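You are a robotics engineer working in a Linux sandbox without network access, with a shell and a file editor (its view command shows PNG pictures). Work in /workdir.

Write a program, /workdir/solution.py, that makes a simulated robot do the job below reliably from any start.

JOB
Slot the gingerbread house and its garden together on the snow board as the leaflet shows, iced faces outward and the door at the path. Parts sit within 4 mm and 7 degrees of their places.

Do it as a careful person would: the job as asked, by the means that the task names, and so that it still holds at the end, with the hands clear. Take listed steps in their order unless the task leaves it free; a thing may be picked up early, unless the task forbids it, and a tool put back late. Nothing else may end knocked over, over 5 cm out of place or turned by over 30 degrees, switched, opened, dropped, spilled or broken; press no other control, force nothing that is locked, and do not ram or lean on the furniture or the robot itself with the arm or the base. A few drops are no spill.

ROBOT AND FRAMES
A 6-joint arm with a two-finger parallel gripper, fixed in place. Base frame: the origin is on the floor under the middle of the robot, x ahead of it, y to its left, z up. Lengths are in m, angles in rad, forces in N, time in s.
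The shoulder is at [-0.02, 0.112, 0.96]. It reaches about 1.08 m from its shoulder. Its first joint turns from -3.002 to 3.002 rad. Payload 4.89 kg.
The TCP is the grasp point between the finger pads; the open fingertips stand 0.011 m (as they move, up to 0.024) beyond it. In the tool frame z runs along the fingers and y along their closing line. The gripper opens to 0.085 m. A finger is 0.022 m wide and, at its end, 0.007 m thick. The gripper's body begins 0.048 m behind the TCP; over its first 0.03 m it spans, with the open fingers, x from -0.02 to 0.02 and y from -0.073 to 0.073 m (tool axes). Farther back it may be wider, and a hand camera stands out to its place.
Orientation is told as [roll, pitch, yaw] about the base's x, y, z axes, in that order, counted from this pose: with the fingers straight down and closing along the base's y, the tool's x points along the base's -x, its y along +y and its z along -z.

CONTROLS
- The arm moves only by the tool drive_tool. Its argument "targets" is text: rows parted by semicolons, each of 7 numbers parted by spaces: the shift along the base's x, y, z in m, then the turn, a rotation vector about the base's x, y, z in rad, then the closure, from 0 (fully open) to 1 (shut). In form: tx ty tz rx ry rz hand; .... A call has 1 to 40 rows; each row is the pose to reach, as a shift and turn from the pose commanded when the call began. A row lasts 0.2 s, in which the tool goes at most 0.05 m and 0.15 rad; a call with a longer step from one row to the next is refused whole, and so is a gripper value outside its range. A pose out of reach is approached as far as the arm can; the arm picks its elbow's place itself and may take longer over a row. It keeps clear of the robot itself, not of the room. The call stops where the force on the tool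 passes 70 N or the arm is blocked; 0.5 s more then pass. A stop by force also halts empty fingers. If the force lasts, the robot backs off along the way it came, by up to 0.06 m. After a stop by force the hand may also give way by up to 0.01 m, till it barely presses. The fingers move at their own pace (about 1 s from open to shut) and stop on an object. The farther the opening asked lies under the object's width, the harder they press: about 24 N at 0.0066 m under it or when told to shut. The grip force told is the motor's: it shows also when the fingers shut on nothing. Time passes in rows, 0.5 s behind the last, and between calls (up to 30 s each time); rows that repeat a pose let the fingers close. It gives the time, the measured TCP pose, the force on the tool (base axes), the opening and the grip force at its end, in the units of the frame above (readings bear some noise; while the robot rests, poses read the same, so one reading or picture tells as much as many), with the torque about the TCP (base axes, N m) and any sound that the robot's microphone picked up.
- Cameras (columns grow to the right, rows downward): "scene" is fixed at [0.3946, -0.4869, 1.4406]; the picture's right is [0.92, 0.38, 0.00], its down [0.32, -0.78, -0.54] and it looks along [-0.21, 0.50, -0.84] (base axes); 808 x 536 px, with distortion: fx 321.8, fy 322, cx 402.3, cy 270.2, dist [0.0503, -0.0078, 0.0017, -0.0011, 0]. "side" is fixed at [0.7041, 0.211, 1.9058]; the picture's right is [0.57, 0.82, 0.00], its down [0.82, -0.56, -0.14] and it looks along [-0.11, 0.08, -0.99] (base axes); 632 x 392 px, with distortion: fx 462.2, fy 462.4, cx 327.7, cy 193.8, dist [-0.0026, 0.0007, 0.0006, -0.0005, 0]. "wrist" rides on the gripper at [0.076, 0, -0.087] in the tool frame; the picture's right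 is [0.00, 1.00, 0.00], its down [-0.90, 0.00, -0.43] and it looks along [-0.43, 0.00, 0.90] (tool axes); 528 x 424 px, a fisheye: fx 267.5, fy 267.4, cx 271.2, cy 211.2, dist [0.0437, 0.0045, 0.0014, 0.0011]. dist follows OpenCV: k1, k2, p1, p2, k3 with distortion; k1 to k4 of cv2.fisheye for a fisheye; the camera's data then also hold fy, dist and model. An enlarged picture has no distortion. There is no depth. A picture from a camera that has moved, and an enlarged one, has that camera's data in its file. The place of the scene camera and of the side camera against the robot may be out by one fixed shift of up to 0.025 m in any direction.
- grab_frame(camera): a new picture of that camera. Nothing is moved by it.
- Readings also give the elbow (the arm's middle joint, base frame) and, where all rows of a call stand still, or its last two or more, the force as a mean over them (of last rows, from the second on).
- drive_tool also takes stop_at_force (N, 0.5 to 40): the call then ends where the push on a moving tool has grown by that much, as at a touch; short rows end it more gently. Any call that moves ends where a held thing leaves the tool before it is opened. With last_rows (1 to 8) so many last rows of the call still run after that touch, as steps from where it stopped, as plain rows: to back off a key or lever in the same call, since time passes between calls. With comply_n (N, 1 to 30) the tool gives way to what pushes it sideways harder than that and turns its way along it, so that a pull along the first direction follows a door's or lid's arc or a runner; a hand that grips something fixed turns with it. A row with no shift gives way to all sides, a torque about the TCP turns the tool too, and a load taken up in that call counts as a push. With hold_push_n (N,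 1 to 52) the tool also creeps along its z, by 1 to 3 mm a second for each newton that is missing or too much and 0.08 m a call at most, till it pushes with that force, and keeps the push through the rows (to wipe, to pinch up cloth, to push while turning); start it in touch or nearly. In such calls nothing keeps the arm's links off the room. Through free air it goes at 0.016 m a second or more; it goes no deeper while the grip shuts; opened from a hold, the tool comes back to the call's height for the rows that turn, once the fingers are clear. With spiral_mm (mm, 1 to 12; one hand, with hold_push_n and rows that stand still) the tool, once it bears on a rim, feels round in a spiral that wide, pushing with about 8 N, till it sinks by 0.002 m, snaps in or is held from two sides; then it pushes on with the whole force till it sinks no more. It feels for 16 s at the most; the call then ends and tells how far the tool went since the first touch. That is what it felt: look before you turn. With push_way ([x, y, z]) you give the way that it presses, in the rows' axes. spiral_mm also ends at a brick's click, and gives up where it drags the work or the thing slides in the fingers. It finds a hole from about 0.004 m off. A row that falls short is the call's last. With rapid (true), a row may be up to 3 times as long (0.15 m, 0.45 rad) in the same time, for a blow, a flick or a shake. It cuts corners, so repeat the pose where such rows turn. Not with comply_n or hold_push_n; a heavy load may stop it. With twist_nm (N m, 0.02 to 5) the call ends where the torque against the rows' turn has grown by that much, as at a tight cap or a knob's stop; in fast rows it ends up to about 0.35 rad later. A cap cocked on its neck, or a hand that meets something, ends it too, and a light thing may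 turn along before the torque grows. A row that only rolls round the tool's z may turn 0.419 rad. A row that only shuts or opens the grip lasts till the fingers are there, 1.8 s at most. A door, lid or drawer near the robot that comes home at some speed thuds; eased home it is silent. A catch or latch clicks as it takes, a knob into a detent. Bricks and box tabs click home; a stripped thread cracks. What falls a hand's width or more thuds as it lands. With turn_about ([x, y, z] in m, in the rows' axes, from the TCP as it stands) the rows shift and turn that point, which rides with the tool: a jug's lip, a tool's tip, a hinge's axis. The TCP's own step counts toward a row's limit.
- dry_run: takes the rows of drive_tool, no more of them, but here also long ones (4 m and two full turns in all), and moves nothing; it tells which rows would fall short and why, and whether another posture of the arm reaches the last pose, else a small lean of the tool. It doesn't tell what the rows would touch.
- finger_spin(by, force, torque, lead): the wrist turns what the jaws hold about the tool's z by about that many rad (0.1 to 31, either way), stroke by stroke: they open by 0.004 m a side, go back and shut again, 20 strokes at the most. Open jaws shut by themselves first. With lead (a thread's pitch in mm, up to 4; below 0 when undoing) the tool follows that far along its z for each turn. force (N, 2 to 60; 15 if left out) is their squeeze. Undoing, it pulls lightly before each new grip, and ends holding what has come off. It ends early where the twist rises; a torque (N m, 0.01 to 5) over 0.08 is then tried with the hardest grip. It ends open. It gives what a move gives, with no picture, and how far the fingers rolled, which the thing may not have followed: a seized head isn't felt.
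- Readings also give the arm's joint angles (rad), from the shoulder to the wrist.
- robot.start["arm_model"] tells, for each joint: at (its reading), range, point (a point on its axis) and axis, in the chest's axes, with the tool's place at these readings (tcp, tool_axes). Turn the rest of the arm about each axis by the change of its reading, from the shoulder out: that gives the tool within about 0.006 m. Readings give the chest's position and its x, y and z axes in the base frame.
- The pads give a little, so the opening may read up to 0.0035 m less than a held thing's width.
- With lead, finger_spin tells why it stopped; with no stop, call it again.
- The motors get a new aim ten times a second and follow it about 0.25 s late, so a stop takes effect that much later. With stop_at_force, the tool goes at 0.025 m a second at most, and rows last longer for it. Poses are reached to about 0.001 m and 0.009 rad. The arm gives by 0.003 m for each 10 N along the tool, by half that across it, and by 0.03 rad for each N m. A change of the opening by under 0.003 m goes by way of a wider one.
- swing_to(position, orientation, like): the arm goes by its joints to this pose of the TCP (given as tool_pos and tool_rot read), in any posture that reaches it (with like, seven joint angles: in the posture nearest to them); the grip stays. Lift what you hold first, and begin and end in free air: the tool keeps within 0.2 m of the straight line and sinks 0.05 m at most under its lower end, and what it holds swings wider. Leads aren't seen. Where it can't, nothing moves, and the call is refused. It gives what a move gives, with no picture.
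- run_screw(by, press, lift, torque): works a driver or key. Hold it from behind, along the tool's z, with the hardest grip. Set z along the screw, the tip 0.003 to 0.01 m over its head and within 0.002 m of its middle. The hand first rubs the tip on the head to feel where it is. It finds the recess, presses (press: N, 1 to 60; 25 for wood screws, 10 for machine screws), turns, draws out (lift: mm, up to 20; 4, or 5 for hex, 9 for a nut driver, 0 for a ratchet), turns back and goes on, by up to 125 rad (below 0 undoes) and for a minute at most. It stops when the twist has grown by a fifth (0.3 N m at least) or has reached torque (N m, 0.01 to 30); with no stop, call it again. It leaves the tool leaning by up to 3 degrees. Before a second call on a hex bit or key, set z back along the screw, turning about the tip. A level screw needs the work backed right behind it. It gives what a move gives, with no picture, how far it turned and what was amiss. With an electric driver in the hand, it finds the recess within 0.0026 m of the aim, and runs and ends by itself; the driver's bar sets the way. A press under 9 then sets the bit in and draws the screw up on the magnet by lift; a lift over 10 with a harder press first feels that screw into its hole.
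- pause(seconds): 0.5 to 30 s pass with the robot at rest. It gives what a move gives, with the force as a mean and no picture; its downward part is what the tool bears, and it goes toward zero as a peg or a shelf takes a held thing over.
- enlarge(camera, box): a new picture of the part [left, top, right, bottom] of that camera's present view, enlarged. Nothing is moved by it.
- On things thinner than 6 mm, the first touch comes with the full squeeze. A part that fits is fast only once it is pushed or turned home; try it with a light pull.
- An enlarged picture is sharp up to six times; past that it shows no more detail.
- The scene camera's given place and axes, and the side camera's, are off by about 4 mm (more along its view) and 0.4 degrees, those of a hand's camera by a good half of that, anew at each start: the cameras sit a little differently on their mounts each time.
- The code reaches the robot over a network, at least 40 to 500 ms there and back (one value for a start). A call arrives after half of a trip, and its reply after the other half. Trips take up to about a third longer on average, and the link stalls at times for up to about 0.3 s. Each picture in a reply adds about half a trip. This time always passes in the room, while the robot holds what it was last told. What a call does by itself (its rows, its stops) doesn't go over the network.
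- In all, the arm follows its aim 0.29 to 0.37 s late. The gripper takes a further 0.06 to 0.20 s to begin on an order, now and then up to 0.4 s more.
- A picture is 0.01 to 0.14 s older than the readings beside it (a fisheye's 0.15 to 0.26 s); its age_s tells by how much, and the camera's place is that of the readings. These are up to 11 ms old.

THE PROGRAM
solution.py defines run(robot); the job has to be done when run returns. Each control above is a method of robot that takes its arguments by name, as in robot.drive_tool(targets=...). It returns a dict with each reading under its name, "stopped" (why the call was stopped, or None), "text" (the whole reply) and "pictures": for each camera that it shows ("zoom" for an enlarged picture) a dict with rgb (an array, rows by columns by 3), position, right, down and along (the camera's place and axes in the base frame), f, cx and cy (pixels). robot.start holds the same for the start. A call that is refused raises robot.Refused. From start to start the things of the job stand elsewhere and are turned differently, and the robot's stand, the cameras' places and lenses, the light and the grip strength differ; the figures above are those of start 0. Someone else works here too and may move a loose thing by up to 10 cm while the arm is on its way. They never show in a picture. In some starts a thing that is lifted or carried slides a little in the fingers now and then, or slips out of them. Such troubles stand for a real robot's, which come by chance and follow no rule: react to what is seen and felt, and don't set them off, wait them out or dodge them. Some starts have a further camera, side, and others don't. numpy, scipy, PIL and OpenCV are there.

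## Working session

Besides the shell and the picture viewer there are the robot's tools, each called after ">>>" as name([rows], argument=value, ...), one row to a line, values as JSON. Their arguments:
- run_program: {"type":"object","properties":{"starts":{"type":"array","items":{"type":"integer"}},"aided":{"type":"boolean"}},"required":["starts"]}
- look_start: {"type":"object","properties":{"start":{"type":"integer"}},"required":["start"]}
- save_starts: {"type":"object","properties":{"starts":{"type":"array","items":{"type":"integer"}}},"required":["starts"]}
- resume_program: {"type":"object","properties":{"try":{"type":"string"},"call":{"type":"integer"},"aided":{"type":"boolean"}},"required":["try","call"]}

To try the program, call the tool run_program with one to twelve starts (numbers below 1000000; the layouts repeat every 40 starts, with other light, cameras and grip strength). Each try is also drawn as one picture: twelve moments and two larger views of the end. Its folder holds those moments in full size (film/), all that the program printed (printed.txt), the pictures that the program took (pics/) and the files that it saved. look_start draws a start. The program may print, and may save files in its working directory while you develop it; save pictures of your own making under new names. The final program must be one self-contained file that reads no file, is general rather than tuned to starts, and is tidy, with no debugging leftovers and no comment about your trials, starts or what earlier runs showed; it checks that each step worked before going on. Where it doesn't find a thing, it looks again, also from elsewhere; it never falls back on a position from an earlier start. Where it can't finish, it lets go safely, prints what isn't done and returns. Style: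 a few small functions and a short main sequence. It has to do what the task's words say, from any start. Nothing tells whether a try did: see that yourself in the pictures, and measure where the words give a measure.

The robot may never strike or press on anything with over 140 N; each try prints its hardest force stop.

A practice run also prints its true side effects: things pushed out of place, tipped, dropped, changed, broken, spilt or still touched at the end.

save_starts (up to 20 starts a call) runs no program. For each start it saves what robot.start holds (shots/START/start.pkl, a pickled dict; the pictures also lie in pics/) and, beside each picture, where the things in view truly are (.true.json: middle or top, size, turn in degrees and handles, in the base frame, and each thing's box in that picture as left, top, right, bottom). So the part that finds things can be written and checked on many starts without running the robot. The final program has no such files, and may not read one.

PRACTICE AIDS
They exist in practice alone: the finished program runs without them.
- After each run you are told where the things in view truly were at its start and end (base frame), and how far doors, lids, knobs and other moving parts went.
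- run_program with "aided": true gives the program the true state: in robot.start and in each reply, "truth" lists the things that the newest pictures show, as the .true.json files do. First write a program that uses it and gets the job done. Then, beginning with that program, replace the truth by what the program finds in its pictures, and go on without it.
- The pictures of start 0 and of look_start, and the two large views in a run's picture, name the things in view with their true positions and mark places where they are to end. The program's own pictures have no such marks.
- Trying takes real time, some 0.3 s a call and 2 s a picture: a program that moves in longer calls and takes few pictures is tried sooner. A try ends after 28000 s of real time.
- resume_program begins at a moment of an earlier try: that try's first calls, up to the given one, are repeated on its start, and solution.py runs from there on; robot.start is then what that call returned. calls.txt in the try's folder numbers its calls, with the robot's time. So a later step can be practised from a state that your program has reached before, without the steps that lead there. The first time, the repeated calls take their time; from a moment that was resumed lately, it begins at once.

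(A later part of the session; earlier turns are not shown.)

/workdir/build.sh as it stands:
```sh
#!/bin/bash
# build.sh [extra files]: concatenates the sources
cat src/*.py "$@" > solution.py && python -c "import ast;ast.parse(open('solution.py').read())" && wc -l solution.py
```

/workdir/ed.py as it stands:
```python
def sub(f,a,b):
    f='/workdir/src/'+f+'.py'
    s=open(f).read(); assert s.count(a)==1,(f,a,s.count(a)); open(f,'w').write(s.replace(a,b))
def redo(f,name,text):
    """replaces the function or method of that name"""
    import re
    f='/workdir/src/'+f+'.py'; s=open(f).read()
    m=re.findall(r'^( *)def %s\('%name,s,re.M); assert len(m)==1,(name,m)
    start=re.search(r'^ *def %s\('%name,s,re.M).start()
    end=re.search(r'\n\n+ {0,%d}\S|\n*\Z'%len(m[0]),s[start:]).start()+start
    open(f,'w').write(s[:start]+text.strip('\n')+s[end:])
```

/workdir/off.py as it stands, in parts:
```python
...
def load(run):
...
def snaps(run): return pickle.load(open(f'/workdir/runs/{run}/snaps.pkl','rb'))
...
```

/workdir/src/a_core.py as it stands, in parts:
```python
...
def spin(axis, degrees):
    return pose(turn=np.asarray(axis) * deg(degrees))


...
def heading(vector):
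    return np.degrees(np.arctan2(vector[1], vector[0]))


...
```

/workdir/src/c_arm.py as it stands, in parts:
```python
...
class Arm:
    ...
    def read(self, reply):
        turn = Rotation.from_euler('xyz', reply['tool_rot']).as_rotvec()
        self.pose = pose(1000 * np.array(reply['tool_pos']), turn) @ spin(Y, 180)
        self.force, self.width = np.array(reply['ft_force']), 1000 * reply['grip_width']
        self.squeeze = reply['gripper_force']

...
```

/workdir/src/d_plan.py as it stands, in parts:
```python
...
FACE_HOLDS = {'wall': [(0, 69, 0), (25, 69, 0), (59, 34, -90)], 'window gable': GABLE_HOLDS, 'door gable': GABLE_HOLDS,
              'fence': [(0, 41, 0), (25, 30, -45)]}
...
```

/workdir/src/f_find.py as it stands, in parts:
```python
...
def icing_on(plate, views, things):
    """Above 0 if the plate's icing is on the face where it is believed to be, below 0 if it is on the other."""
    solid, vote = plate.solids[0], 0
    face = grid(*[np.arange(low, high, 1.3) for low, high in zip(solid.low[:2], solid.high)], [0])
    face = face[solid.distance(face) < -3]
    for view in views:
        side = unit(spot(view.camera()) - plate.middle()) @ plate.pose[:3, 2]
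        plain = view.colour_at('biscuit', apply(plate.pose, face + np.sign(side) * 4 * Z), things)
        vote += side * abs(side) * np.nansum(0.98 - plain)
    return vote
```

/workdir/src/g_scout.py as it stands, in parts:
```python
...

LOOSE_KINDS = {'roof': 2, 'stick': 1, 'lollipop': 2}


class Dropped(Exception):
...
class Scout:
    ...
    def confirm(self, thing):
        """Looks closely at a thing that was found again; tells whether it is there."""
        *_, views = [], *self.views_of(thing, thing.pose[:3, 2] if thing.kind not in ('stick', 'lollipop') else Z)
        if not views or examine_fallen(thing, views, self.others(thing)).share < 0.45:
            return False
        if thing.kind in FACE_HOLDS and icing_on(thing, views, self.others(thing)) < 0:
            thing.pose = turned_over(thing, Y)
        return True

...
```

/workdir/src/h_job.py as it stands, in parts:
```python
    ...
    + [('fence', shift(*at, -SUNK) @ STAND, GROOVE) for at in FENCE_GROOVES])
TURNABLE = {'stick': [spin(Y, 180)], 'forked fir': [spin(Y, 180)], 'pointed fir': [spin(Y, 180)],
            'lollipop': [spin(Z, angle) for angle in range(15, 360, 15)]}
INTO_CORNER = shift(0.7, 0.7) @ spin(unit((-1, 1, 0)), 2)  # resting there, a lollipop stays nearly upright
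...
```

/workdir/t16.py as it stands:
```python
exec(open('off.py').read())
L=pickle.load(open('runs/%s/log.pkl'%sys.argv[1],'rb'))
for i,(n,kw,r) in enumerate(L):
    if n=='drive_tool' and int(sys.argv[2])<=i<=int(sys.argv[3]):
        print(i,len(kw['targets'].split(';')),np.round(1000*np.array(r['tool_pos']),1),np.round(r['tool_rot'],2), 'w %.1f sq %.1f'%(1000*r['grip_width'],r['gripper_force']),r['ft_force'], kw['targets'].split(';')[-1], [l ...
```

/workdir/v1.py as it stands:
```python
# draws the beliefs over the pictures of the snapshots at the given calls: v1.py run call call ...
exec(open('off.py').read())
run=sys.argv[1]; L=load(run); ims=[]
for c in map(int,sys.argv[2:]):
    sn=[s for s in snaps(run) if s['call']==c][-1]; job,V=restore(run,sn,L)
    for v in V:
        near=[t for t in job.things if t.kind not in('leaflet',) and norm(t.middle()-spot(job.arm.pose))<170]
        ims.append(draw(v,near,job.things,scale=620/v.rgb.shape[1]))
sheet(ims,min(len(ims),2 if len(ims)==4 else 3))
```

View /workdir/tmp_m.png

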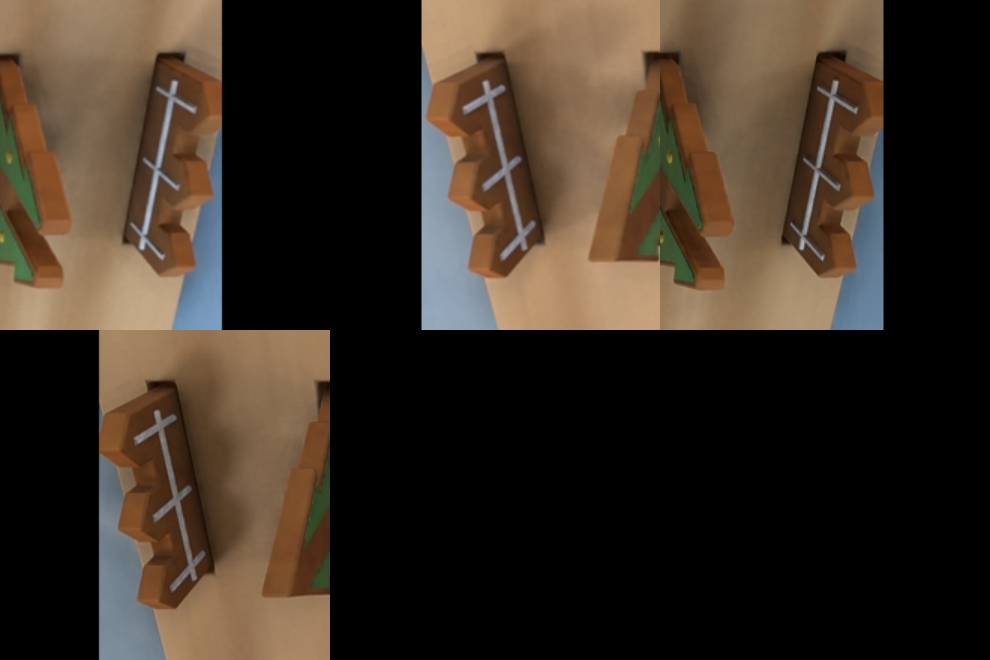

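```bash
cd /workdir && python - <<'E'
exec(open('ed.py').read())
sub('f_find',"np.nansum(0.98 - plain)","np.nansum(0.92 - plain)")
sub('g_scout',"if thing.kind in FACE_HOLDS and icing_on","if thing.kind in ONE_SIDED and icing_on")
sub('g_scout',"LOOSE_KINDS = {'roof': 2, 'stick': 1, 'lollipop': 2}\n","LOOSE_KINDS = {'roof': 2, 'stick': 1, 'lollipop': 2}\nONE_SIDED = ('wall', 'window gable', 'door gable')\n")
sub('h_job',"""TURNABLE = {'stick': [spin(Y, 180)], 'forked fir': [spin(Y, 180)], 'pointed fir': [spin(Y, 180)],
            'lollipop': [spin(Z, angle) for angle in range(15, 360, 15)]}""","""TURNABLE = {'lollipop': [spin(Z, angle) for angle in range(15, 360, 15)],
            **{kind: [spin(Y, 180)] for kind in ('stick', 'forked fir', 'pointed fir', 'fence')}}""")
E
./build.sh dev.py
```

```text
1765 solution.py
```

>>> run_program(starts=[5,13,11], aided=true)

```text
start 5: the program ran to its end; ended at 1380 s after 720 calls; force stops 0; side effects: none; picture: runs/019_start5/film.png
truly, at the start (base frame, m): gingerbread side wall middle [0.6, 0.443, 0.782], turned -90.0 degrees; gingerbread door gable middle [0.65, 0.443, 0.801], turned -90.0 degrees; gingerbread roof panel middle [0.786, 0.618, 0.752], turned 160.0 degrees; gingerbread fence middle [0.5, 0.443, 0.767], turned -90.0 degrees; forked fir half middle [0.55, 0.443, 0.783], turned -90.0 degrees; red lollipop middle [0.741, 0.378, 0.746], turned -59.0 degrees; gingerbread side wall middle [0.616, -0.044, 0.782], turned -88.0 degrees; gingerbread window gable middle [0.666, -0.042, 0.801], turned -88.0 degrees; gingerbread roof panel middle [0.605, -0.191, 0.752], turned -87.0 degrees; gingerbread fence middle [0.516, -0.048, 0.767], turned -88.0 degrees; pointed fir half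 middle [0.566, -0.046, 0.785], turned -88.0 degrees; red lollipop middle [0.635, -0.294, 0.746], turned -103.0 degrees; peppermint stick middle [0.478, -0.205, 0.754], turned -29.0 degrees; biscuit rack middle [0.575, 0.443, 0.748], turned -90.0 degrees
truly, at the end (base frame, m): gingerbread side wall middle [0.623, 0.264, 0.782], turned -180.0 degrees; gingerbread door gable middle [0.577, 0.221, 0.812], turned -90.0 degrees; gingerbread roof panel middle [0.623, 0.265, 0.841], turned 90.0 degrees; gingerbread fence middle [0.508, 0.296, 0.767], turned -90.0 degrees; forked fir half middle [0.58, 0.104, 0.783], turned -90.0 degrees; red lollipop middle [0.508, 0.247, 0.773], turned -32.0 degrees; gingerbread side wall middle [0.624, 0.18, 0.782], turned 0.0 degrees; gingerbread window gable middle [0.671, 0.222, 0.812], turned 90.0 degrees; gingerbread roof panel middle [0.623, 0.178, 0.841], turned -90.0 degrees; gingerbread fence middle [0.508, 0.147, 0.767], turned -91.0 degrees; pointed fir half middle [0.58, 0.104, 0.796], turned 0.0 degrees; red lollipop middle [0.497, 0.198, 0.761], turned -54.0 degrees; peppermint stick middle [0.624, 0.222, 0.874], turned -90.0 degrees; grooved snow board middle [0.59, 0.2, 0.748], turned -90.0 degrees; biscuit rack middle [0.575, 0.443, 0.748], turned -90.0 degrees; biscuit rack middle [0.591, -0.045, 0.748], turned -88.0 degrees
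Stopped, because the lollipop does not go into its place.
Not done: lollipop

start 13: the program ran to its end; ended at 359 s after 176 calls; force stops 0; side effects: none; picture: runs/019_start13/film.png
truly, at the start (base frame, m): gingerbread side wall middle [0.745, 0.515, 0.782], turned -95.0 degrees; gingerbread door gable middle [0.794, 0.511, 0.801], turned -95.0 degrees; gingerbread roof panel middle [0.796, 0.717, 0.752], turned 110.0 degrees; gingerbread fence middle [0.645, 0.524, 0.767], turned -95.0 degrees; forked fir half middle [0.695, 0.52, 0.783], turned -95.0 degrees; red lollipop middle [0.577, 0.504, 0.746], turned -57.0 degrees; gingerbread side wall middle [0.791, 0.001, 0.782], turned -88.0 degrees; gingerbread window gable middle [0.84, 0.003, 0.801], turned -88.0 degrees; gingerbread roof panel middle [0.828, -0.209, 0.752], turned -162.0 degrees; gingerbread fence middle [0.691, -0.004, 0.767], turned -88.0 degrees; pointed fir half middle [0.741, -0.001, 0.785], turned -88.0 degrees; red lollipop middle [0.57, 0.123, 0.746], turned 178.0 degrees; peppermint stick middle [0.689, -0.198, 0.754], turned -27.0 degrees; wooden rest middle [0.689, -0.198, 0.747], turned -28.0 degrees; biscuit rack middle [0.766, 0.0, 0.748], turned -88.0 degrees
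truly, at the end (base frame, m): gingerbread side wall middle [0.538, 0.25, 0.743], turned -90.0 degrees; gingerbread door gable middle [0.794, 0.511, 0.801], turned -95.0 degrees; gingerbread roof panel middle [0.796, 0.717, 0.752], turned 110.0 degrees; gingerbread fence middle [0.645, 0.524, 0.767], turned -95.0 degrees; forked fir half middle [0.695, 0.52, 0.783], turned -95.0 degrees; red lollipop middle [0.577, 0.504, 0.746], turned -57.0 degrees; gingerbread side wall middle [0.791, 0.001, 0.782], turned -88.0 degrees; gingerbread window gable middle [0.84, 0.003, 0.801], turned -88.0 degrees; gingerbread roof panel middle [0.828, -0.209, 0.752], turned -162.0 degrees; gingerbread fence middle [0.691, -0.004, 0.767], turned -88.0 degrees; pointed fir half middle [0.741, -0.001, 0.785], turned -88.0 degrees; red lollipop middle [0.57, 0.123, 0.746], turned 178.0 degrees; peppermint stick middle [0.689, -0.198, 0.754], turned -27.0 degrees; grooved snow board middle [0.74, 0.25, 0.748], turned -90.0 degrees; biscuit rack middle [0.72, 0.518, 0.748], turned -95.0 degrees; biscuit rack middle [0.766, 0.0, 0.748], turned -88.0 degrees
[133] drive_tool STOPPED row 8: the held thing left the tool; the commande [] [0.0, -1.0, 0.1]
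[150] lost found wall [780.7 348.2 760. ] yaw -178.5 z-axis [-0.  0. -1.] y-axis [-0.03  1.    0.  ] belief-true [-0.3  0.2  1. ] tilt 90 cpu 17
[150] detour wall [780.7 348.2 760. ] yaw -178.5: lean 0>0 cpu 1.0
Stopped, because the arm was stopped on its way.
Not done: wall, wall, window gable, door gable, roof, roof, stick, forked fir, pointed fir, lollipop, lollipop, fence, fence

start 11: the program ran to its end; ended at 1082 s after 529 calls; force stops 0; side effects: none; picture: runs/019_start11/film.png
truly, at the start (base frame, m): gingerbread side wall middle [0.641, 0.432, 0.782], turned -88.0 degrees; gingerbread door gable middle [0.691, 0.433, 0.801], turned -88.0 degrees; gingerbread roof panel middle [0.689, 0.622, 0.752], turned 92.0 degrees; gingerbread fence middle [0.541, 0.429, 0.767], turned -88.0 degrees; forked fir half middle [0.591, 0.431, 0.783], turned -88.0 degrees; red lollipop middle [0.775, 0.429, 0.746], turned -105.0 degrees; gingerbread side wall middle [0.727, -0.077, 0.782], turned -89.0 degrees; gingerbread window gable middle [0.777, -0.077, 0.801], turned -89.0 degrees; gingerbread roof panel middle [0.758, -0.291, 0.752], turned -56.0 degrees; gingerbread fence middle [0.627, -0.078, 0.767], turned -89.0 degrees; pointed fir half middle [0.677, -0.077, 0.785], turned -89.0 degrees; red lollipop middle [0.546, -0.208, 0.746], turned -60.0 degrees; peppermint stick middle [0.532, -0.12, 0.754], turned 26.0 degrees; wooden rest middle [0.532, -0.12, 0.747], turned 26.0 degrees; biscuit rack middle [0.702, -0.077, 0.748], turned -89.0 degrees; grooved snow board middle [0.64, 0.2, 0.748], turned -90.0 degrees
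truly, at the end (base frame, m): gingerbread side wall middle [0.673, 0.264, 0.782], turned -180.0 degrees; gingerbread door gable middle [0.627, 0.221, 0.812], turned -89.0 degrees; gingerbread roof panel middle [0.673, 0.265, 0.841], turned 90.0 degrees; gingerbread fence middle [0.558, 0.297, 0.767], turned -90.0 degrees; forked fir half middle [0.63, 0.103, 0.783], turned -90.0 degrees; red lollipop middle [0.559, 0.247, 0.773], turned 165.0 degrees; gingerbread side wall middle [0.674, 0.18, 0.782], turned 0.0 degrees; gingerbread window gable middle [0.721, 0.222, 0.812], turned 90.0 degrees; gingerbread roof panel middle [0.675, 0.178, 0.841], turned -90.0 degrees; gingerbread fence middle [0.558, 0.148, 0.767], turned -90.0 degrees; pointed fir half middle [0.63, 0.102, 0.796], turned 0.0 degrees; red lollipop middle [0.56, 0.196, 0.772], turned 60.0 degrees; peppermint stick middle [0.674, 0.222, 0.874], turned -89.0 degrees; grooved snow board middle [0.64, 0.2, 0.748], turned -90.0 degrees; biscuit rack middle [0.702, -0.077, 0.748], turned -89.0 degrees; wooden rest middle [0.532, -0.12, 0.747], turned 26.0 degrees
[195] drive_tool STOPPED row 19: the held thing left the tool; the command [] [0.2, -0.4, -0.5]
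[214] lost found roof [675.4 174.7 835.3] yaw -77.8 z-axis [ 0.13 -0.7   0.7 ] y-axis [0.98 0.19 0.02] belief-true [-0.5 -0.3  0.2] tilt 46 cpu 27
[427] drive_tool STOPPED row 8: the held thing left the tool; the commande [] [0.3, -0.8, 0.0]
[446] lost found fence [549.7 375.9 778.9] yaw 74.6 z-axis [ 0.96 -0.26 -0.  ] y-axis [0. 0. 1.] belief-true [-0.3 -0.1 -0.1] tilt 0 cpu 12
```

```bash
cd /workdir && tail -22 runs/019_start13/trace.txt | cut -c1-200; python t16.py 019_start13 168 176; echo; grep -n -i "lollipop" runs/019_start5/trace.txt | head -3; awk '/DONE pointed fir/{c++} c>=1' runs/019_start5/trace.txt | cut -c1-170 | grep -v "showing_pose\|^.*lower True" | head -90
```

```text
[129 t254] drive_tool STOPPED row 6: the force on the tool changed by as much a [] [0.1, -0.2, 1.3]
[129 t254] lower False at [0.5  9.17 0.12] [-0.12 -0.26  0.29] dF [0.3 0.  1.1]
[131 t254] check_hold met 0.65 moved [ 0.58  0.15 -0.05] [ 0.04 -0.04  0.48] w 6.6 sq 32.6 belief-true [-0.1  0.7 -1.9] tilt 2
[131 t254] sits False [-0.34  9.19 -0.01] [-0.08 -0.33  0.76] belief-true [-0.1  0.7 -1.9] tilt 2
[132 t257] showing_pose from hover [ 70. 136.] cpu 0.9
[133 t261] drive_tool STOPPED row 8: the held thing left the tool; the commande [] [0.0, -1.0, 0.1]
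[150 t311] confirm True wall [780.7 348.2 760. ] yaw -178.5 belief-true [-0.3  0.2  1. ] tilt 90
[150 t311] lost found wall [780.7 348.2 760. ] yaw -178.5 z-axis [-0.  0. -1.] y-axis [-0.03  1.    0.  ] belief-true [-0.3  0.2  1. ] tilt 90 cpu 17
[150 t311] inspect False
[150 t311] direct wall [537.8 249.7 743.5] yaw -90.0: lean 90>0 cpu 0.6
[150 t311] detour wall [780.7 348.2 760. ] yaw -178.5: lean 0>0 cpu 1.0
[153 t318] check_place True moved [ 0.04 -0.06  0.03] [0.   0.01 0.14] belief-true [-0.3  0.1  0.9] tilt 90
[156 t324] close_on True width 73.9 squeeze 22.4 force [-0.7  0.5 -0.2]
[157 t326] showing_pose from hover [227.  45.] cpu 0.6
[160 t330] check_hold met 0.92 moved [-0.32  0.03  0.49] [-0.45 -0.09 -0.03] w 73.9 sq 22.7 belief-true [-0.5 -0.3  0. ] tilt 90
[163 t335] check_hold met 0.87 moved [ 0.12  0.07 -0.51] [ 0.01  0.03 -0.  ] w 73.9 sq 22.9 belief-true [ 0.3 -0.3  1. ] tilt 91
[169 t345] lower True at [ 0.08 -0.33 -1.01] [ 0.08  0.02 -0.02] dF [ 0.2 -1.5  2.3]
[171 t345] check_hold met 0.89 moved [-0.06  0.03 -0.12] [ 0.09  0.02 -0.01] w 73.9 sq 22.1 belief-true [-0.2 -0.4  0.4] tilt 91
[171 t345] sits True [ 0.07  0.01 -1.03] [0.13 0.12 0.04] belief-true [-0.2 -0.4  0.4] tilt 91
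[173 t350] put True on table
[173 t350] inspect False
[173 t350] direct wall [537.8 249.7 743.5] yaw -90.0: lean 90>0 cpu 0.6
168 2 [537.9 250.  763.1] [-0.01  0.    1.57] w 73.9 sq 22.5 [-0.1, 0.4, -2.2]  -0.00034 -0.00002 0.00071 -0.00000 0.00000 0.00000 0.18824 [] 
169 6 [538.1 249.5 756.7] [-0.01  0.    1.57] w 73.9 sq 22.1 [0.1, -1.1, 0.1]  0.00000 0.00000 -0.00680 -0.00000 0.00000 0.00000 0.18824 [] 
172 2 [538.1 249.6 756.7] [-0.01  0.    1.57] w 84.1 sq 0.0 [0.4, 0.6, -0.3]  0.00000 0.00000 0.00000 -0.00000 0.00000 0.00000 0.01176 [] 
173 5 [537.3 248.9 801. ] [-0.01  0.    1.57] w 84.1 sq 0.1 [0.2, -0.7, -1.3]  -0.00034 0.00012 0.04500 -0.00000 0.00000 0.00000 0.01176 [] 
174 2 [537.3 248.9 801. ] [-0.01  0.    1.57] w 19.4 sq 0.1 [-0.6, 0.3, 0.3]  0.00000 0.00000 0.00000 -0.00000 0.00000 0.00000 0.77647 [] 
175 25 [468.3 251.1 804.1] [-1.29  0.1   1.6 ] w 19.4 sq 0.1 [0.4, 0.6, 0.4]  -0.08866 -0.00009 -0.05748 0.00246 -1.56315 0.00257 0.77647 [] 
176 6 [452.2 252.9 809.2] [-1.29  0.1   1.59] w 19.4 sq 0.0 [0.1, -0.8, 0.0]  -0.04328 0.00018 0.01232 0.00000 0.00000 -0.00000 0.77647 [] 

10:    lollipop [ 616.8 -290.4  747.8] yaw 166.5
11:    lollipop [725.2 369.  749.6] yaw -148.5
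146:[288 t549] direct lollipop [725.2 369.  749.6] yaw -148.5: lean 28>51 cpu 0.6
[288 t549] do DONE pointed fir cpu 7
[288 t549] inspect False
[288 t549] direct lollipop [725.2 369.  749.6] yaw -148.5: lean 28>51 cpu 0.6
[292 t563] check_place True moved [0.6  0.8  0.03] [0.68 2.05 0.01] belief-true [ 0.1 -0.5 -0.1] tilt 81
[296 t570] close_on True width 17.8 squeeze 8.6 force [ 0.  -0.2 -0.1]
[301 t581] check_hold met 0.77 moved [-0.19  0.21 -0.13] [-0.09  0.5   1.13] w 17.8 sq 8.4 belief-true [0.5 1.  0.6] tilt 1
[304 t587] check_hold met 0.79 moved [-0.02  0.04 -0.08] [-0.03  0.07  0.04] w 17.8 sq 8.1 belief-true [ 0.3 -0.   0.2] tilt 0
[313 t599] check_hold met 0.69 moved [0.08 0.04 0.05] [-0.03  0.01  0.02] w 17.8 sq 8.2 belief-true [ 1.1 -1.1  1.1] tilt 5
[313 t599] sits True [2.47 1.52 0.94] [-1.02  1.71  0.11] belief-true [ 1.1 -1.1  1.1] tilt 5
[315 t603] put True on board
[321 t614] sits True [3.39 0.47 0.61] [-0.67  4.87 -0.01] belief-true [ 0.2 -0.3  0.9] tilt 6
[321 t614] inspect True
[321 t614] do DONE lollipop cpu 10
[321 t614] inspect False
[321 t614] direct lollipop [ 616.8 -290.4  747.8] yaw 166.5: lean 15>63 cpu 1.5
[326 t630] check_place True moved [0.35 0.08 0.99] [-0.46  3.63  0.06] belief-true [-1.4 -0.4 -1.1] tilt 81
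[329 t636] close_on True width 18.0 squeeze 8.2 force [-0.8  2.4  2.8]
[334 t648] check_hold met 0.85 moved [-0.62  0.23 -0.18] [0.24 0.71 1.11] w 18.0 sq 8.1 belief-true [ 0.   0.3 -0.4] tilt 66
[337 t654] check_hold met 0.67 moved [-0.25  0.07  0.06] [-0.06  0.01  0.05] w 18.0 sq 7.8 belief-true [ 0.4 -0.   0.7] tilt 1
[346 t666] check_hold met 0.62 moved [-0.19  0.08  0.02] [0.1  0.01 0.05] w 18.0 sq 8.2 belief-true [ 1.9 -0.7  1. ] tilt 5
[346 t666] sits True [ 2.97 -0.09  0.84] [0.55 1.68 0.17] belief-true [ 1.9 -0.7  1. ] tilt 5
[348 t671] put True on board
[354 t684] sits True [ 2.35 -0.71  0.53] [ 0.98  3.29 -0.  ] belief-true [ 0.7 -0.6  0.8] tilt 5
[354 t684] inspect True
[354 t684] do DONE lollipop cpu 10
[354 t684] inspect False
[354 t684] direct fence [500.  443.4 767.3] yaw -90.1: lean 0>0 cpu 0.5
[357 t691] check_place True moved [-0.02  0.01  0.27] [0.01 0.01 0.01] belief-true [-0.3  0.4  0.3] tilt 0
[361 t698] close_on True width 6.6 squeeze 18.5 force [0.2 0.1 0.8]
[366 t710] check_hold met 0.85 moved [-0.08  0.33  0.3 ] [-0.04 -0.05 -0.02] w 6.6 sq 18.6 belief-true [0.2 0.1 0.4] tilt 1
[370 t721] check_hold met 0.82 moved [-0.16 -0.    0.08] [-0.04 -0.02 -0.06] w 6.6 sq 19.4 belief-true [-0.  -0.   0.5] tilt 0
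[376 t729] check_hold met 0.87 moved [-0.15  0.11 -0.01] [-0.01 -0.   -0.04] w 6.6 sq 18.7 belief-true [-0.3  0.9  0.3] tilt 0
[376 t729] sits True [ 0.2   1.13 -0.12] [-0.03 -0.26  0.06] belief-true [-0.3  0.9  0.3] tilt 0
[378 t734] put True on board
[384 t746] sits True [ 0.38  0.25 -0.13] [-1.36 -0.06 -0.24] belief-true [0.2 0.6 0.4] tilt 0
[384 t746] inspect True
[384 t746] do DONE fence cpu 8
[384 t746] inspect False
[384 t746] direct fence [515.4 -48.1 767.3] yaw -87.7: lean 0>0 cpu 0.4
[387 t754] check_place True moved [ 0.31  0.   -0.8 ] [-0.15  0.04 -0.  ] belief-true [ 0.3 -0.4  0.3] tilt 0
[390 t759] close_on True width 7.1 squeeze 18.4 force [0.2 0.1 1. ]
[394 t765] check_hold met 0.77 moved [-0.11  0.98  0.24] [-0.82  0.44  0.85] w 7.1 sq 18.4 belief-true [ 0.3 -0.1  0.3] tilt 1
[397 t769] check_hold met 0.81 moved [ 0.12 -0.   -0.03] [-0.04 -0.04  0.  ] w 7.1 sq 18.9 belief-true [ 0.5 -0.6  1.1] tilt 1
[402 t777] check_hold met 0.87 moved [ 0.03 -0.08 -0.11] [ 0.   -0.04 -0.01] w 7.1 sq 18.9 belief-true [ 0.1 -0.4  0.7] tilt 1
[402 t777] sits True [0.23 1.51 0.07] [ 0.14 -0.23  0.08] belief-true [ 0.1 -0.4  0.7] tilt 1
[404 t781] put True on board
[410 t793] sits True [-0.58  0.44  0.8 ] [-0.02 -0.52  0.05] belief-true [-0.6  0.4  0.6] tilt 0
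[410 t793] inspect True
[410 t793] do DONE fence cpu 7
[415 t803] sits True [ 0.17 -0.84 -0.52] [0.41 0.35 0.  ] belief-true [-0.3 -0.1 -0.3] tilt 90
[415 t803] inspect True
[415 t803] do DONE stick cpu 2
[420 t816] follow pointed fir met 0.59 2
[420 t816] sits True [-0.73  1.7  -0.99] [-1.03  0.04 -0.25] belief-true [-0.4  0.4  1.4] tilt 0
[420 t816] inspect True
[420 t816] do DONE pointed fir cpu 2
[425 t826] sits False [3.89 1.26 1.15] [-1.79  5.58 -0.02] belief-true [ 0.4 -0.1  1.4] tilt 7
[427 t831] sits False [3.66 0.99 0.52] [-1.38  5.1  -0.  ] belief-true [ 0.3 -0.   0.8] tilt 7
[427 t831] inspect False
[427 t831] direct lollipop [510.1 244.5 791.2] yaw -59.9: lean 0>5 cpu 0.9
[430 t838] check_place True moved [ 0.09 -0.07  0.49] [-0.   -0.    0.05] belief-true [ 0.2 -0.2  1.3] tilt 7
[433 t843] close_on True width 17.8 squeeze 8.2 force [-0.7 -1.  -0.4]
[437 t850] check_hold met 0.84 moved [0.17 0.32 0.01] [0.27 1.01 0.27] w 17.8 sq 8.3 belief-true [-0.3 -0.6  0.3] tilt 1
[440 t856] check_hold met 0.85 moved [ 0.04  0.06 -0.01] [-0.09  0.02  0.01] w 17.8 sq 8.3 belief-true [-0.3  0.4  0.3] tilt 1
[449 t868] check_hold met 0.64 moved [-0.05  0.03  0.01] [0.02 0.01 0.01] w 17.8 sq 8.0 belief-true [-0.3 -0.6  1.2] tilt 3
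[449 t868] sits True [2.29 1.86 0.97] [-1.29  1.3  -0.03] belief-true [-0.3 -0.6  1.2] tilt 3
[451 t872] put True on board
[457 t882] sits False [2.27 2.69 0.98] [-3.85  3.27 -0.02] belief-true [-0.3  0.   1.2] tilt 4
[461 t893] sits False [2.39 2.95 1.06] [-4.25  3.43 -0.01] belief-true [-0.1 -0.1  1.3] tilt 4
[461 t893] inspect False
[461 t893] direct lollipop [510.2 245.8 791.7] yaw -39.0: lean 0>5 cpu 0.9
[466 t909] check_place True moved [ 0.31 -0.06  0.52] [ 0.    0.   -0.02] belief-true [-0.2 -0.4  1.8] tilt 4
[469 t914] close_on True width 17.8 squeeze 8.9 force [0.1 0.3 1.1]
[475 t929] check_hold met 0.82 moved [-0.01 -0.22 -0.45] [ 0.98 -0.39 -0.  ] w 17.8 sq 8.1 belief-true [0.4 0.3 1.1] tilt 4
[479 t940] check_hold met 0.85 moved [ 0.07 -0.    0.07] [ 0.18 -0.   -0.  ] w 17.8 sq 8.4 belief-true [-0.7 -0.3  0.2] tilt 1
[485 t949] check_hold met 0.82 moved [ 0.04 -0.06  0.01] [-0.02 -0.02  0.  ] w 17.8 sq 7.8 belief-true [-0.6 -0.7  1.4] tilt 3
[485 t949] sits True [1.67 2.14 1.22] [-1.81  0.94 -0.08] belief-true [-0.6 -0.7  1.4] tilt 3
[487 t953] put True on board
[493 t964] sits False [0.84 4.32 1.08] [-6.19  1.21 -0.01] belief-true [-0.6 -0.   1.4] tilt 6
[495 t969] sits False [0.89 4.15 0.89] [-5.95  1.27  0.  ] belief-true [-0.7 -0.   1.2] tilt 6
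[495 t969] inspect False
[495 t969] direct lollipop [511.1 246.1 791.6] yaw -27.1: lean 0>6 cpu 0.8
[498 t976] check_place True moved [-0.44 -0.31  0.7 ] [ 0.    0.   -0.04] belief-true [-0.8  0.4  1.9] tilt 6
[501 t982] close_on True width 17.9 squeeze 8.3 force [-0.4 -0.1 -0.3]
[505 t989] check_hold met 0.83 moved [ 0.14  0.74 -0.42] [1.55 0.23 0.06] w 17.9 sq 8.3 belief-true [-0.2 -0.3  0.7] tilt 1
[508 t994] check_hold met 0.85 moved [-0.04  0.05 -0.04] [-0.07 -0.01  0.01] w 17.9 sq 8.3 belief-true [-0.2  0.5  1.2] tilt 1
[513 t1001] check_hold met 0.67 moved [-0.01  0.05 -0.07] [0.01 0.01 0.  ] w 17.9 sq 7.9 belief-true [-0.   0.3  1.3] tilt 2
[513 t1001] sits True [0.89 2.42 1.15] [-1.95  0.7  -0.03] belief-true [-0.   0.3  1.3] tilt 2
[515 t1006] put True on board
[521 t1016] sits True [0.98 1.94 0.29] [-2.72  1.38 -0.  ] belief-true [-0.6  0.7 -0.5] tilt 2
```

```bash
cd /workdir && cat > t31.py <<'E'
exec(open('off.py').read())
for run in sys.argv[1:]:
    L=pickle.load(open('runs/%s/log.pkl'%run,'rb')); seq={}
    for c,(n,kw,r) in enumerate(L):
        T=r.get('truth')
        if not T or not r.get('pictures'): continue
        T=T['things'] if isinstance(T,dict) else T
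        for x in T:
            if 'lolli' in x['name'] and 0.769<x['centre'][2]<0.776:
                k=[k for k in seq if abs(k-x['centre'][1])<0.02] or [x['centre'][1]]
                s=seq.setdefault(k[0],[]); 
                if not s or s[-1][1]!=x['tilt']: s.append((int(r.get('time_s',0)),x['tilt']))
    print(run,'end',int(L[-1][2].get('time_s',0)))
    for k,s in seq.items(): print('   ',k,' '.join('%d:%d'%a for a in s))
print(x)
E
python t31.py 018_start6 018_start8 018_start9 018_start10 018_start11 018_start12 019_start5 019_start11; awk '/\[521 /{c++} c>=1' runs/019_start5/trace.txt | cut -c1-170 | grep -v "showing_pose\|^.*lower True" | head -60
```

```text
018_start6 end 0
    0.247 0:4
    0.194 0:5 0:3 0:4 0:5
018_start8 end 0
    0.398 0:3 0:4 0:5
    0.345 0:4
018_start9 end 0
    0.297 0:2
    0.246 0:1 0:6
018_start10 end 0
    0.297 0:3 0:1 0:0
    0.245 0:5
018_start11 end 0
    0.247 0:3
    0.194 0:6
018_start12 end 0
    0.348 0:2 0:7 0:4 0:6 0:4 0:5
    0.294 0:6 0:4
019_start5 end 1380
    0.247 0:5 0:6 0:7 0:3 0:4 0:3 0:6 0:2
    0.195 0:5 0:6 0:7
019_start11 end 0
    0.247 0:2
    0.196 0:4 0:5
{'name': 'wooden rest', 'centre': [0.532, -0.12, 0.747], 'size': [0.028, 0.088, 0.014], 'yaw': 26.0, 'tilt': 0, 'foot_top_z': [0.74, 0.754]}
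[521 t1016] sits True [0.98 1.94 0.29] [-2.72  1.38 -0.  ] belief-true [-0.6  0.7 -0.5] tilt 2
[521 t1016] inspect True
[521 t1016] do DONE lollipop cpu 30
[526 t1026] sits False [ 5.64 -1.13  0.88] [1.65 8.08 0.01] belief-true [-1.   0.7  1.3] tilt 7
[528 t1030] sits False [ 5.5  -1.13  0.59] [1.64 7.87 0.  ] belief-true [-1.   0.7  1. ] tilt 7
[528 t1030] inspect False
[528 t1030] direct lollipop [510.9 193.  791.3] yaw -41.9: lean 0>8 cpu 0.5
[531 t1036] check_place True moved [-0.15 -0.09  0.02] [ 0.   -0.   -0.02] belief-true [-1.2  0.7  1. ] tilt 7
[535 t1043] close_on True width 17.9 squeeze 8.7 force [ 0.1 -0.6  0.1]
[540 t1053] check_hold met 0.93 moved [-0.02  0.3   0.06] [ 0.46 -1.38  0.12] w 17.9 sq 8.2 belief-true [ 0.5 -0.4  0.5] tilt 7
[544 t1061] check_hold met 0.85 moved [-0.08  0.05 -0.01] [0.01 0.04 0.01] w 17.9 sq 8.2 belief-true [-0.3  0.1  0.4] tilt 0
[547 t1067] drive_tool STOPPED row 6: the force on the tool changed by as much a [] [-0.6, -0.3, 0.1]
[547 t1067] lower False at [ 0.73  0.34 11.48] [-0.06  0.01 -0.15] dF [-1.1 -0.2 -0.2]
[552 t1076] check_hold met 0.89 moved [-0.08  0.01  0.01] [-0.36 -0.22  0.12] w 17.9 sq 8.6 belief-true [ 0.1 -0.2  0. ] tilt 6
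[556 t1084] check_hold met 0.84 moved [-0.03  0.06 -0.03] [0.01 0.02 0.  ] w 17.9 sq 8.0 belief-true [-0.1  1.1 -0.2] tilt 0
[562 t1093] drive_tool STOPPED row 5: the force on the tool changed by as much a [] [-0.6, -0.1, -0.2]
[562 t1093] lower False at [-0.58  0.13 11.65] [ 0.19 -0.09 -0.16] dF [-0.1  0.7 -0.2]
[567 t1102] check_hold met 0.93 moved [-0.04  0.   -0.  ] [-0.36  0.26  0.05] w 17.9 sq 8.0 belief-true [ 0.  -0.6  0.7] tilt 7
[571 t1110] check_hold met 0.84 moved [-0.02  0.04 -0.02] [0.   0.01 0.  ] w 17.9 sq 8.4 belief-true [0.4 0.2 0.3] tilt 0
[573 t1115] drive_tool STOPPED row 6: the force on the tool changed by as much a [] [0.0, -0.3, 0.4]
[573 t1115] lower False at [-0.04 -0.14 11.33] [-0.06  0.16 -0.12] dF [ 0.2 -0.5  0.5]
[578 t1124] check_hold met 0.93 moved [-0.04 -0.07  0.1 ] [-0.9   0.35  0.01] w 17.9 sq 8.1 belief-true [-0.3 -0.3  0.7] tilt 7
[582 t1132] check_hold met 0.81 moved [ 0.    0.06 -0.01] [0. 0. 0.] w 17.9 sq 8.5 belief-true [ 0.2  1.1 -0.3] tilt 0
[588 t1141] drive_tool STOPPED row 6: the force on the tool changed by as much a [] [0.2, 0.3, 1.0]
[588 t1141] lower False at [-0.34  0.03 11.55] [-0.13 -0.02  0.17] dF [0.5 1.1 1.1]
[593 t1150] check_hold met 0.92 moved [-0.05 -0.07  0.11] [-0.78  0.7  -0.  ] w 17.6 sq 8.3 belief-true [ 0.2 -0.6  0.1] tilt 8
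[597 t1158] check_hold met 0.80 moved [ 0.02  0.07 -0.02] [ 0. -0. -0.] w 17.6 sq 8.2 belief-true [ 0.2  0.6 -0. ] tilt 0
[603 t1167] drive_tool STOPPED row 6: the force on the tool changed by as much a [] [-0.2, -0.1, 1.1]
[603 t1167] lower False at [-0.52 -1.17 11.67] [0.11 0.22 0.09] dF [-0.5 -0.3  1. ]
[608 t1177] check_hold met 0.93 moved [-0.   -0.03  0.02] [-0.32  0.28 -0.01] w 17.6 sq 8.3 belief-true [-0.  -0.6 -0.1] tilt 8
[612 t1186] check_hold met 0.82 moved [ 0.02  0.07 -0.02] [ 0. -0.  0.] w 17.6 sq 7.9 belief-true [-0.7  0.2  0.1] tilt 0
[618 t1195] drive_tool STOPPED row 6: the force on the tool changed by as much a [] [-0.2, 0.3, 0.3]
[618 t1195] lower False at [-0.39  0.09 11.4 ] [ 0.17 -0.16 -0.08] dF [ 0.2 -0.6  0.7]
[623 t1204] check_hold met 0.94 moved [-0.08 -0.09  0.25] [ 0.14  1.09 -0.05] w 17.6 sq 8.2 belief-true [ 0.3 -0.2 -0. ] tilt 9
[627 t1212] check_hold met 0.80 moved [ 0.02  0.06 -0.01] [ 0. -0. -0.] w 17.6 sq 8.6 belief-true [-0.1  0.4  0. ] tilt 0
[631 t1219] drive_tool STOPPED row 6: the force on the tool changed by as much a [] [0.0, 0.1, 0.6]
[631 t1219] lower False at [ 0.07  0.73 11.76] [-0.13 -0.1  -0.16] dF [ 0.1 -1.8  1.1]
[636 t1229] check_hold met 0.94 moved [-0.05 -0.07  0.09] [-0.26  0.48 -0.01] w 17.6 sq 8.0 belief-true [-0.2 -0.1  0.8] tilt 10
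[640 t1237] check_hold met 0.80 moved [ 0.03  0.05 -0.02] [ 0. -0. -0.] w 17.6 sq 8.0 belief-true [-0.6  0.8  0. ] tilt 0
[646 t1246] drive_tool STOPPED row 7: the force on the tool changed by as much a [] [-0.2, -1.4, -0.3]
[646 t1246] lower False at [ 0.27  0.14 11.34] [-0.01  0.24  0.03] dF [-0.6 -1.3  0.2]
[651 t1256] check_hold met 0.93 moved [-0.05 -0.08  0.15] [-0.78  0.75 -0.03] w 17.6 sq 8.2 belief-true [ 0.1 -0.6  0.2] tilt 10
[655 t1264] check_hold met 0.83 moved [ 0.02  0.06 -0.01] [ 0. -0. -0.] w 17.6 sq 8.0 belief-true [-0.2  0.3  0.5] tilt 0
[660 t1272] drive_tool STOPPED row 6: the force on the tool changed by as much a [] [0.4, -0.1, 0.9]
[660 t1272] lower False at [-0.61  0.35 11.54] [-0.1  -0.21 -0.12] dF [ 0.2 -0.9  0.6]
[665 t1281] check_hold met 0.91 moved [-0.03 -0.04  0.08] [-0.66  0.8  -0.03] w 17.6 sq 8.3 belief-true [ 0.3 -0.5  0. ] tilt 11
[669 t1289] check_hold met 0.81 moved [0.02 0.06 0.01] [ 0. -0. -0.] w 17.6 sq 8.2 belief-true [-0.6  0.5  0.3] tilt 0
[672 t1295] drive_tool STOPPED row 6: the force on the tool changed by as much a [] [0.3, -0.9, 0.6]
[672 t1295] lower False at [ 0.58 -0.71 11.67] [ 0.12  0.   -0.01] dF [ 0.3 -0.5  0.7]
[677 t1304] check_hold met 0.93 moved [ 0.03  0.05 -0.1 ] [ 0.05  0.01 -0.01] w 17.6 sq 8.3 belief-true [-0.2 -0.3  0.4] tilt 11
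[681 t1312] check_hold met 0.83 moved [ 0.01  0.03 -0.  ] [ 0. -0. -0.] w 17.6 sq 7.9 belief-true [0.1 0.6 0.4] tilt 0
[687 t1321] drive_tool STOPPED row 6: the force on the tool changed by as much a [] [-0.8, -0.2, 0.5]
[687 t1321] lower False at [ 0.47  0.1  11.47] [ 0.16  0.01 -0.01] dF [-0.8  0.   0.3]
[692 t1330] check_hold met 0.93 moved [-0.04 -0.1   0.08] [-0.21  0.17 -0.  ] w 17.6 sq 8.4 belief-true [ 0.4  0.1 -0. ] tilt 12
[696 t1338] check_hold met 0.82 moved [ 0.02  0.04 -0.01] [ 0. -0. -0.] w 17.6 sq 8.5 belief-true [0.4 0.2 0.8] tilt 0
[702 t1347] drive_tool STOPPED row 6: the force on the tool changed by as much a [] [-0.1, -0.5, -0.1]
[702 t1347] lower False at [-0.29 -0.28 11.76] [ 0.14 -0.04 -0.02] dF [-0.2  0.  -1.1]
[707 t1356] check_hold met 0.93 moved [-0.03 -0.07  0.05] [-0.26  0.21  0.  ] w 17.6 sq 8.3 belief-true [ 0.2 -0.8 -0. ] tilt 12
[711 t1364] check_hold met 0.79 moved [ 0.03  0.06 -0.02] [ 0. -0. -0.] w 17.6 sq 8.3 belief-true [-0.1  0.7  0.6] tilt 0
[716 t1371] drive_tool STOPPED row 6: the force on the tool changed by as much a [] [0.3, 0.5, 1.2]
```

```bash
cd /workdir && cat > t32.py <<'E'
exec(open('off.py').read())
for run in sys.argv[1:]:
    S=snaps(run); out=[]
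    for s in S[::max(1,len(S)//14)]+S[-1:]:
        p=s['things'][0][1]; out.append('%d:%s %.2f'%(s['call'],p[:3,3].round(1),heading(p[:3,0])))
    print(run,' | '.join(out))
E
python t32.py 019_start5 019_start13 019_start11; python v1.py 019_start5 544 582 598 2>&1 | tail -1; python v1.py 019_start5 544 582 640; head -60 runs/019_start13/trace.txt | tail -48| cut -c1-170 | grep -v "showing_pose\|STOPPED"
```

```text
019_start5 29:[589.8 200.3 755.7] -90.01 | 60:[589.9 200.3 755.7] -89.99 | 108:[589.8 200.2 755.7] -90.04 | 146:[589.4 200.  755.7] -90.09 | 186:[589.6 200.  755.7] -90.12 | 226:[589.7 200.2 755.7] -90.02 | 269:[590.2 200.3 755.7] -90.06 | 321:[590.4 199.3 755.7] -90.10 | 354:[590.8 199.3 755.7] -90.05 | 397:[590.2 199.8 755.7] -90.00 | 437:[590.2 199.9 755.7] -90.04 | 498:[589.  200.4 755.7] -90.02 | 552:[587.  200.7 755.7] -90.06 | 627:[585.3 200.8 755.7] -89.99 | 707:[584.8 200.6 755.7] -90.02 | 711:[585.  200.6 755.7] -90.03
019_start13 29:[739.9 249.7 756. ] -89.98 | 29:[739.9 249.7 756. ] -89.98 | 40:[739.9 249.8 756. ] -89.97 | 53:[739.8 249.9 756. ] -89.97 | 62:[739.9 249.9 756. ] -89.98 | 77:[740.1 249.9 756. ] -89.98 | 88:[739.7 249.9 756. ] -89.96 | 103:[740.1 249.9 756. ] -89.96 | 118:[739.8 249.8 756. ] -89.96 | 131:[740.1 249.8 756. ] -89.99 | 150:[740.1 249.8 756. ] -89.99 | 150:[740.1 249.8 756. ] -89.99 | 153:[740.1 249.8 756. ] -89.99 | 163:[740.1 249.8 756. ] -89.99 | 173:[740.1 249.8 756. ] -89.99 | 173:[740.1 249.8 756. ] -89.99
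019_start11 29:[640.1 199.7 755.4] -89.98 | 61:[640.1 199.4 755.4] -90.01 | 93:[640.  199.4 755.4] -89.99 | 124:[639.9 199.6 755.4] -90.01 | 157:[640.1 199.8 755.4] -90.08 | 187:[639.8 199.2 755.4] -90.07 | 224:[640.1 199.2 755.4] -90.01 | 260:[640.2 199.5 755.4] -90.04 | 291:[640.3 199.1 755.4] -90.04 | 326:[640.2 199.3 755.4] -90.04 | 351:[639.9 200.  755.4] -90.01 | 386:[640.4 200.9 755.4] -90.01 | 418:[641.7 200.6 755.4] -89.83 | 457:[640.3 199.9 755.4] -89.82 | 488:[640.1 199.5 755.4] -90.08 | 519:[640.1 199.4 755.4] -90.04 | 529:[640.1 199.4 755.4] -90.04
IndexError: list index out of range
[29 t41] direct wall [744.7 515.1 782.1] yaw -95.3: lean 0>0 cpu 0.3
[32 t70] check_place True moved [-0.34 -0.    0.1 ] [ 0.22 -0.05  0.15] belief-true [-0.4  0.6  0.1] tilt 0
[35 t76] close_on True width 6.6 squeeze 32.7 force [0.4 0.6 0.3]
[40 t90] check_hold met 0.72 moved [ 0.13 -9.    2.76] [-2.14  0.09 -0.15] w 6.6 sq 32.8 belief-true [ 1.3 -0.9 -1.5] tilt 0
[44 t99] follow wall met 0.50 2
[44 t99] check_hold met 0.50 moved [0.42 0.22 0.31] [-0.07 -0.05  0.38] w 6.6 sq 32.5 belief-true [ 0.   1.6 -1.9] tilt 2
[50 t110] lower True at [ 0.82  9.16 -0.37] [-0.03  0.15  0.4 ] dF [ 1.1 -0.3  2.2]
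[51 t111] lower False at [ 1.2   9.06 -0.27] [-0.03  0.15  0.51] dF [-1.1 -1.6 -0.3]
[53 t111] follow wall met 0.49 2
[53 t111] check_hold met 0.49 moved [ 0.63  0.14 -0.06] [ 0.04 -0.02  0.45] w 6.6 sq 32.8 belief-true [-0.3  1.3 -1.6] tilt 2
[53 t111] sits False [ 1.71  9.41 -0.61] [0.03 0.05 0.89] belief-true [-0.3  1.3 -1.6] tilt 2
[58 t121] check_hold met 0.69 moved [-0.72 -0.38  0.09] [-0.06  0.23 -0.75] w 6.6 sq 32.8 belief-true [ 1.1 -0.8 -2.3] tilt 1
[62 t130] follow wall met 0.52 2
[62 t130] check_hold met 0.52 moved [0.42 0.21 0.07] [-0.01 -0.03  0.38] w 6.6 sq 32.3 belief-true [-0.2  1.1 -2.1] tilt 2
[68 t141] lower False at [0.76 9.82 0.21] [-0.06  0.21  0.08] dF [-0.6 -0.1 -0.1]
[73 t149] check_hold met 0.69 moved [-0.38 -0.15 -0.1 ] [ 0.07 -0.02 -0.36] w 6.6 sq 33.0 belief-true [ 1.2 -1.  -2.4] tilt 0
[77 t158] follow wall met 0.52 2
[77 t158] check_hold met 0.52 moved [ 0.53  0.2  -0.03] [ 0.02 -0.05  0.43] w 6.6 sq 32.4 belief-true [-0.7  1.7 -2.1] tilt 2
[80 t165] lower True at [0.08 9.47 0.21] [ 0.02 -0.1   0.27] dF [ 1.2 -0.2  2. ]
[81 t167] lower False at [0.43 9.17 0.03] [ 0.14 -0.04  0.55] dF [-0.7  0.7 -1. ]
[83 t167] follow wall met 0.42 2
[83 t167] check_hold met 0.42 moved [ 0.47  0.15 -0.08] [ 0.03 -0.03  0.38] w 6.6 sq 33.4 belief-true [-0.2  1.3 -1.7] tilt 2
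[83 t167] sits False [ 0.87  9.33 -0.76] [ 0.14 -0.16  0.91] belief-true [-0.2  1.3 -1.7] tilt 2
[88 t177] check_hold met 0.69 moved [-0.88 -0.77  0.07] [-0.05  0.09 -0.79] w 6.6 sq 33.0 belief-true [ 1.1 -1.4 -2.1] tilt 1
[92 t185] follow wall met 0.51 2
[92 t185] check_hold met 0.51 moved [-0.    1.77  0.  ] [ 0.05 -0.06  0.37] w 6.6 sq 32.6 belief-true [-0.6  1.7 -0.7] tilt 2
[98 t196] lower False at [-0.52 10.71 -0.13] [-0.24 -0.16  0.23] dF [ 0.7 -0.8  1. ]
[103 t205] check_hold met 0.63 moved [-0.43 -0.59 -0.15] [ 0.08 -0.01 -0.38] w 6.6 sq 32.9 belief-true [ 1.1 -1.2 -1.2] tilt 0
[107 t213] follow wall met 0.48 2
[107 t213] check_hold met 0.48 moved [ 0.64  0.05 -0.02] [ 0.03 -0.04  0.41] w 6.6 sq 32.4 belief-true [ 0.1  0.8 -0.7] tilt 2
[113 t224] lower False at [0.37 9.76 0.03] [ 0.16 -0.31  0.43] dF [1.6 0.  3.9]
[118 t233] check_hold met 0.70 moved [-0.18 -1.09  0.04] [-0.01  0.19 -0.32] w 6.6 sq 32.3 belief-true [ 1.2 -0.7 -1.7] tilt 0
[122 t242] follow wall met 0.48 2
[122 t242] check_hold met 0.48 moved [ 0.24  0.2  -0.03] [ 0.03 -0.04  0.31] w 6.6 sq 33.4 belief-true [-0.6  1.2 -2.3] tilt 2
[128 t253] lower True at [0.28 9.67 0.33] [-0.   -0.26 -0.11] dF [-0.2 -0.4  1.8]
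[129 t254] lower False at [0.5  9.17 0.12] [-0.12 -0.26  0.29] dF [0.3 0.  1.1]
[131 t254] check_hold met 0.65 moved [ 0.58  0.15 -0.05] [ 0.04 -0.04  0.48] w 6.6 sq 32.6 belief-true [-0.1  0.7 -1.9] tilt 2
```

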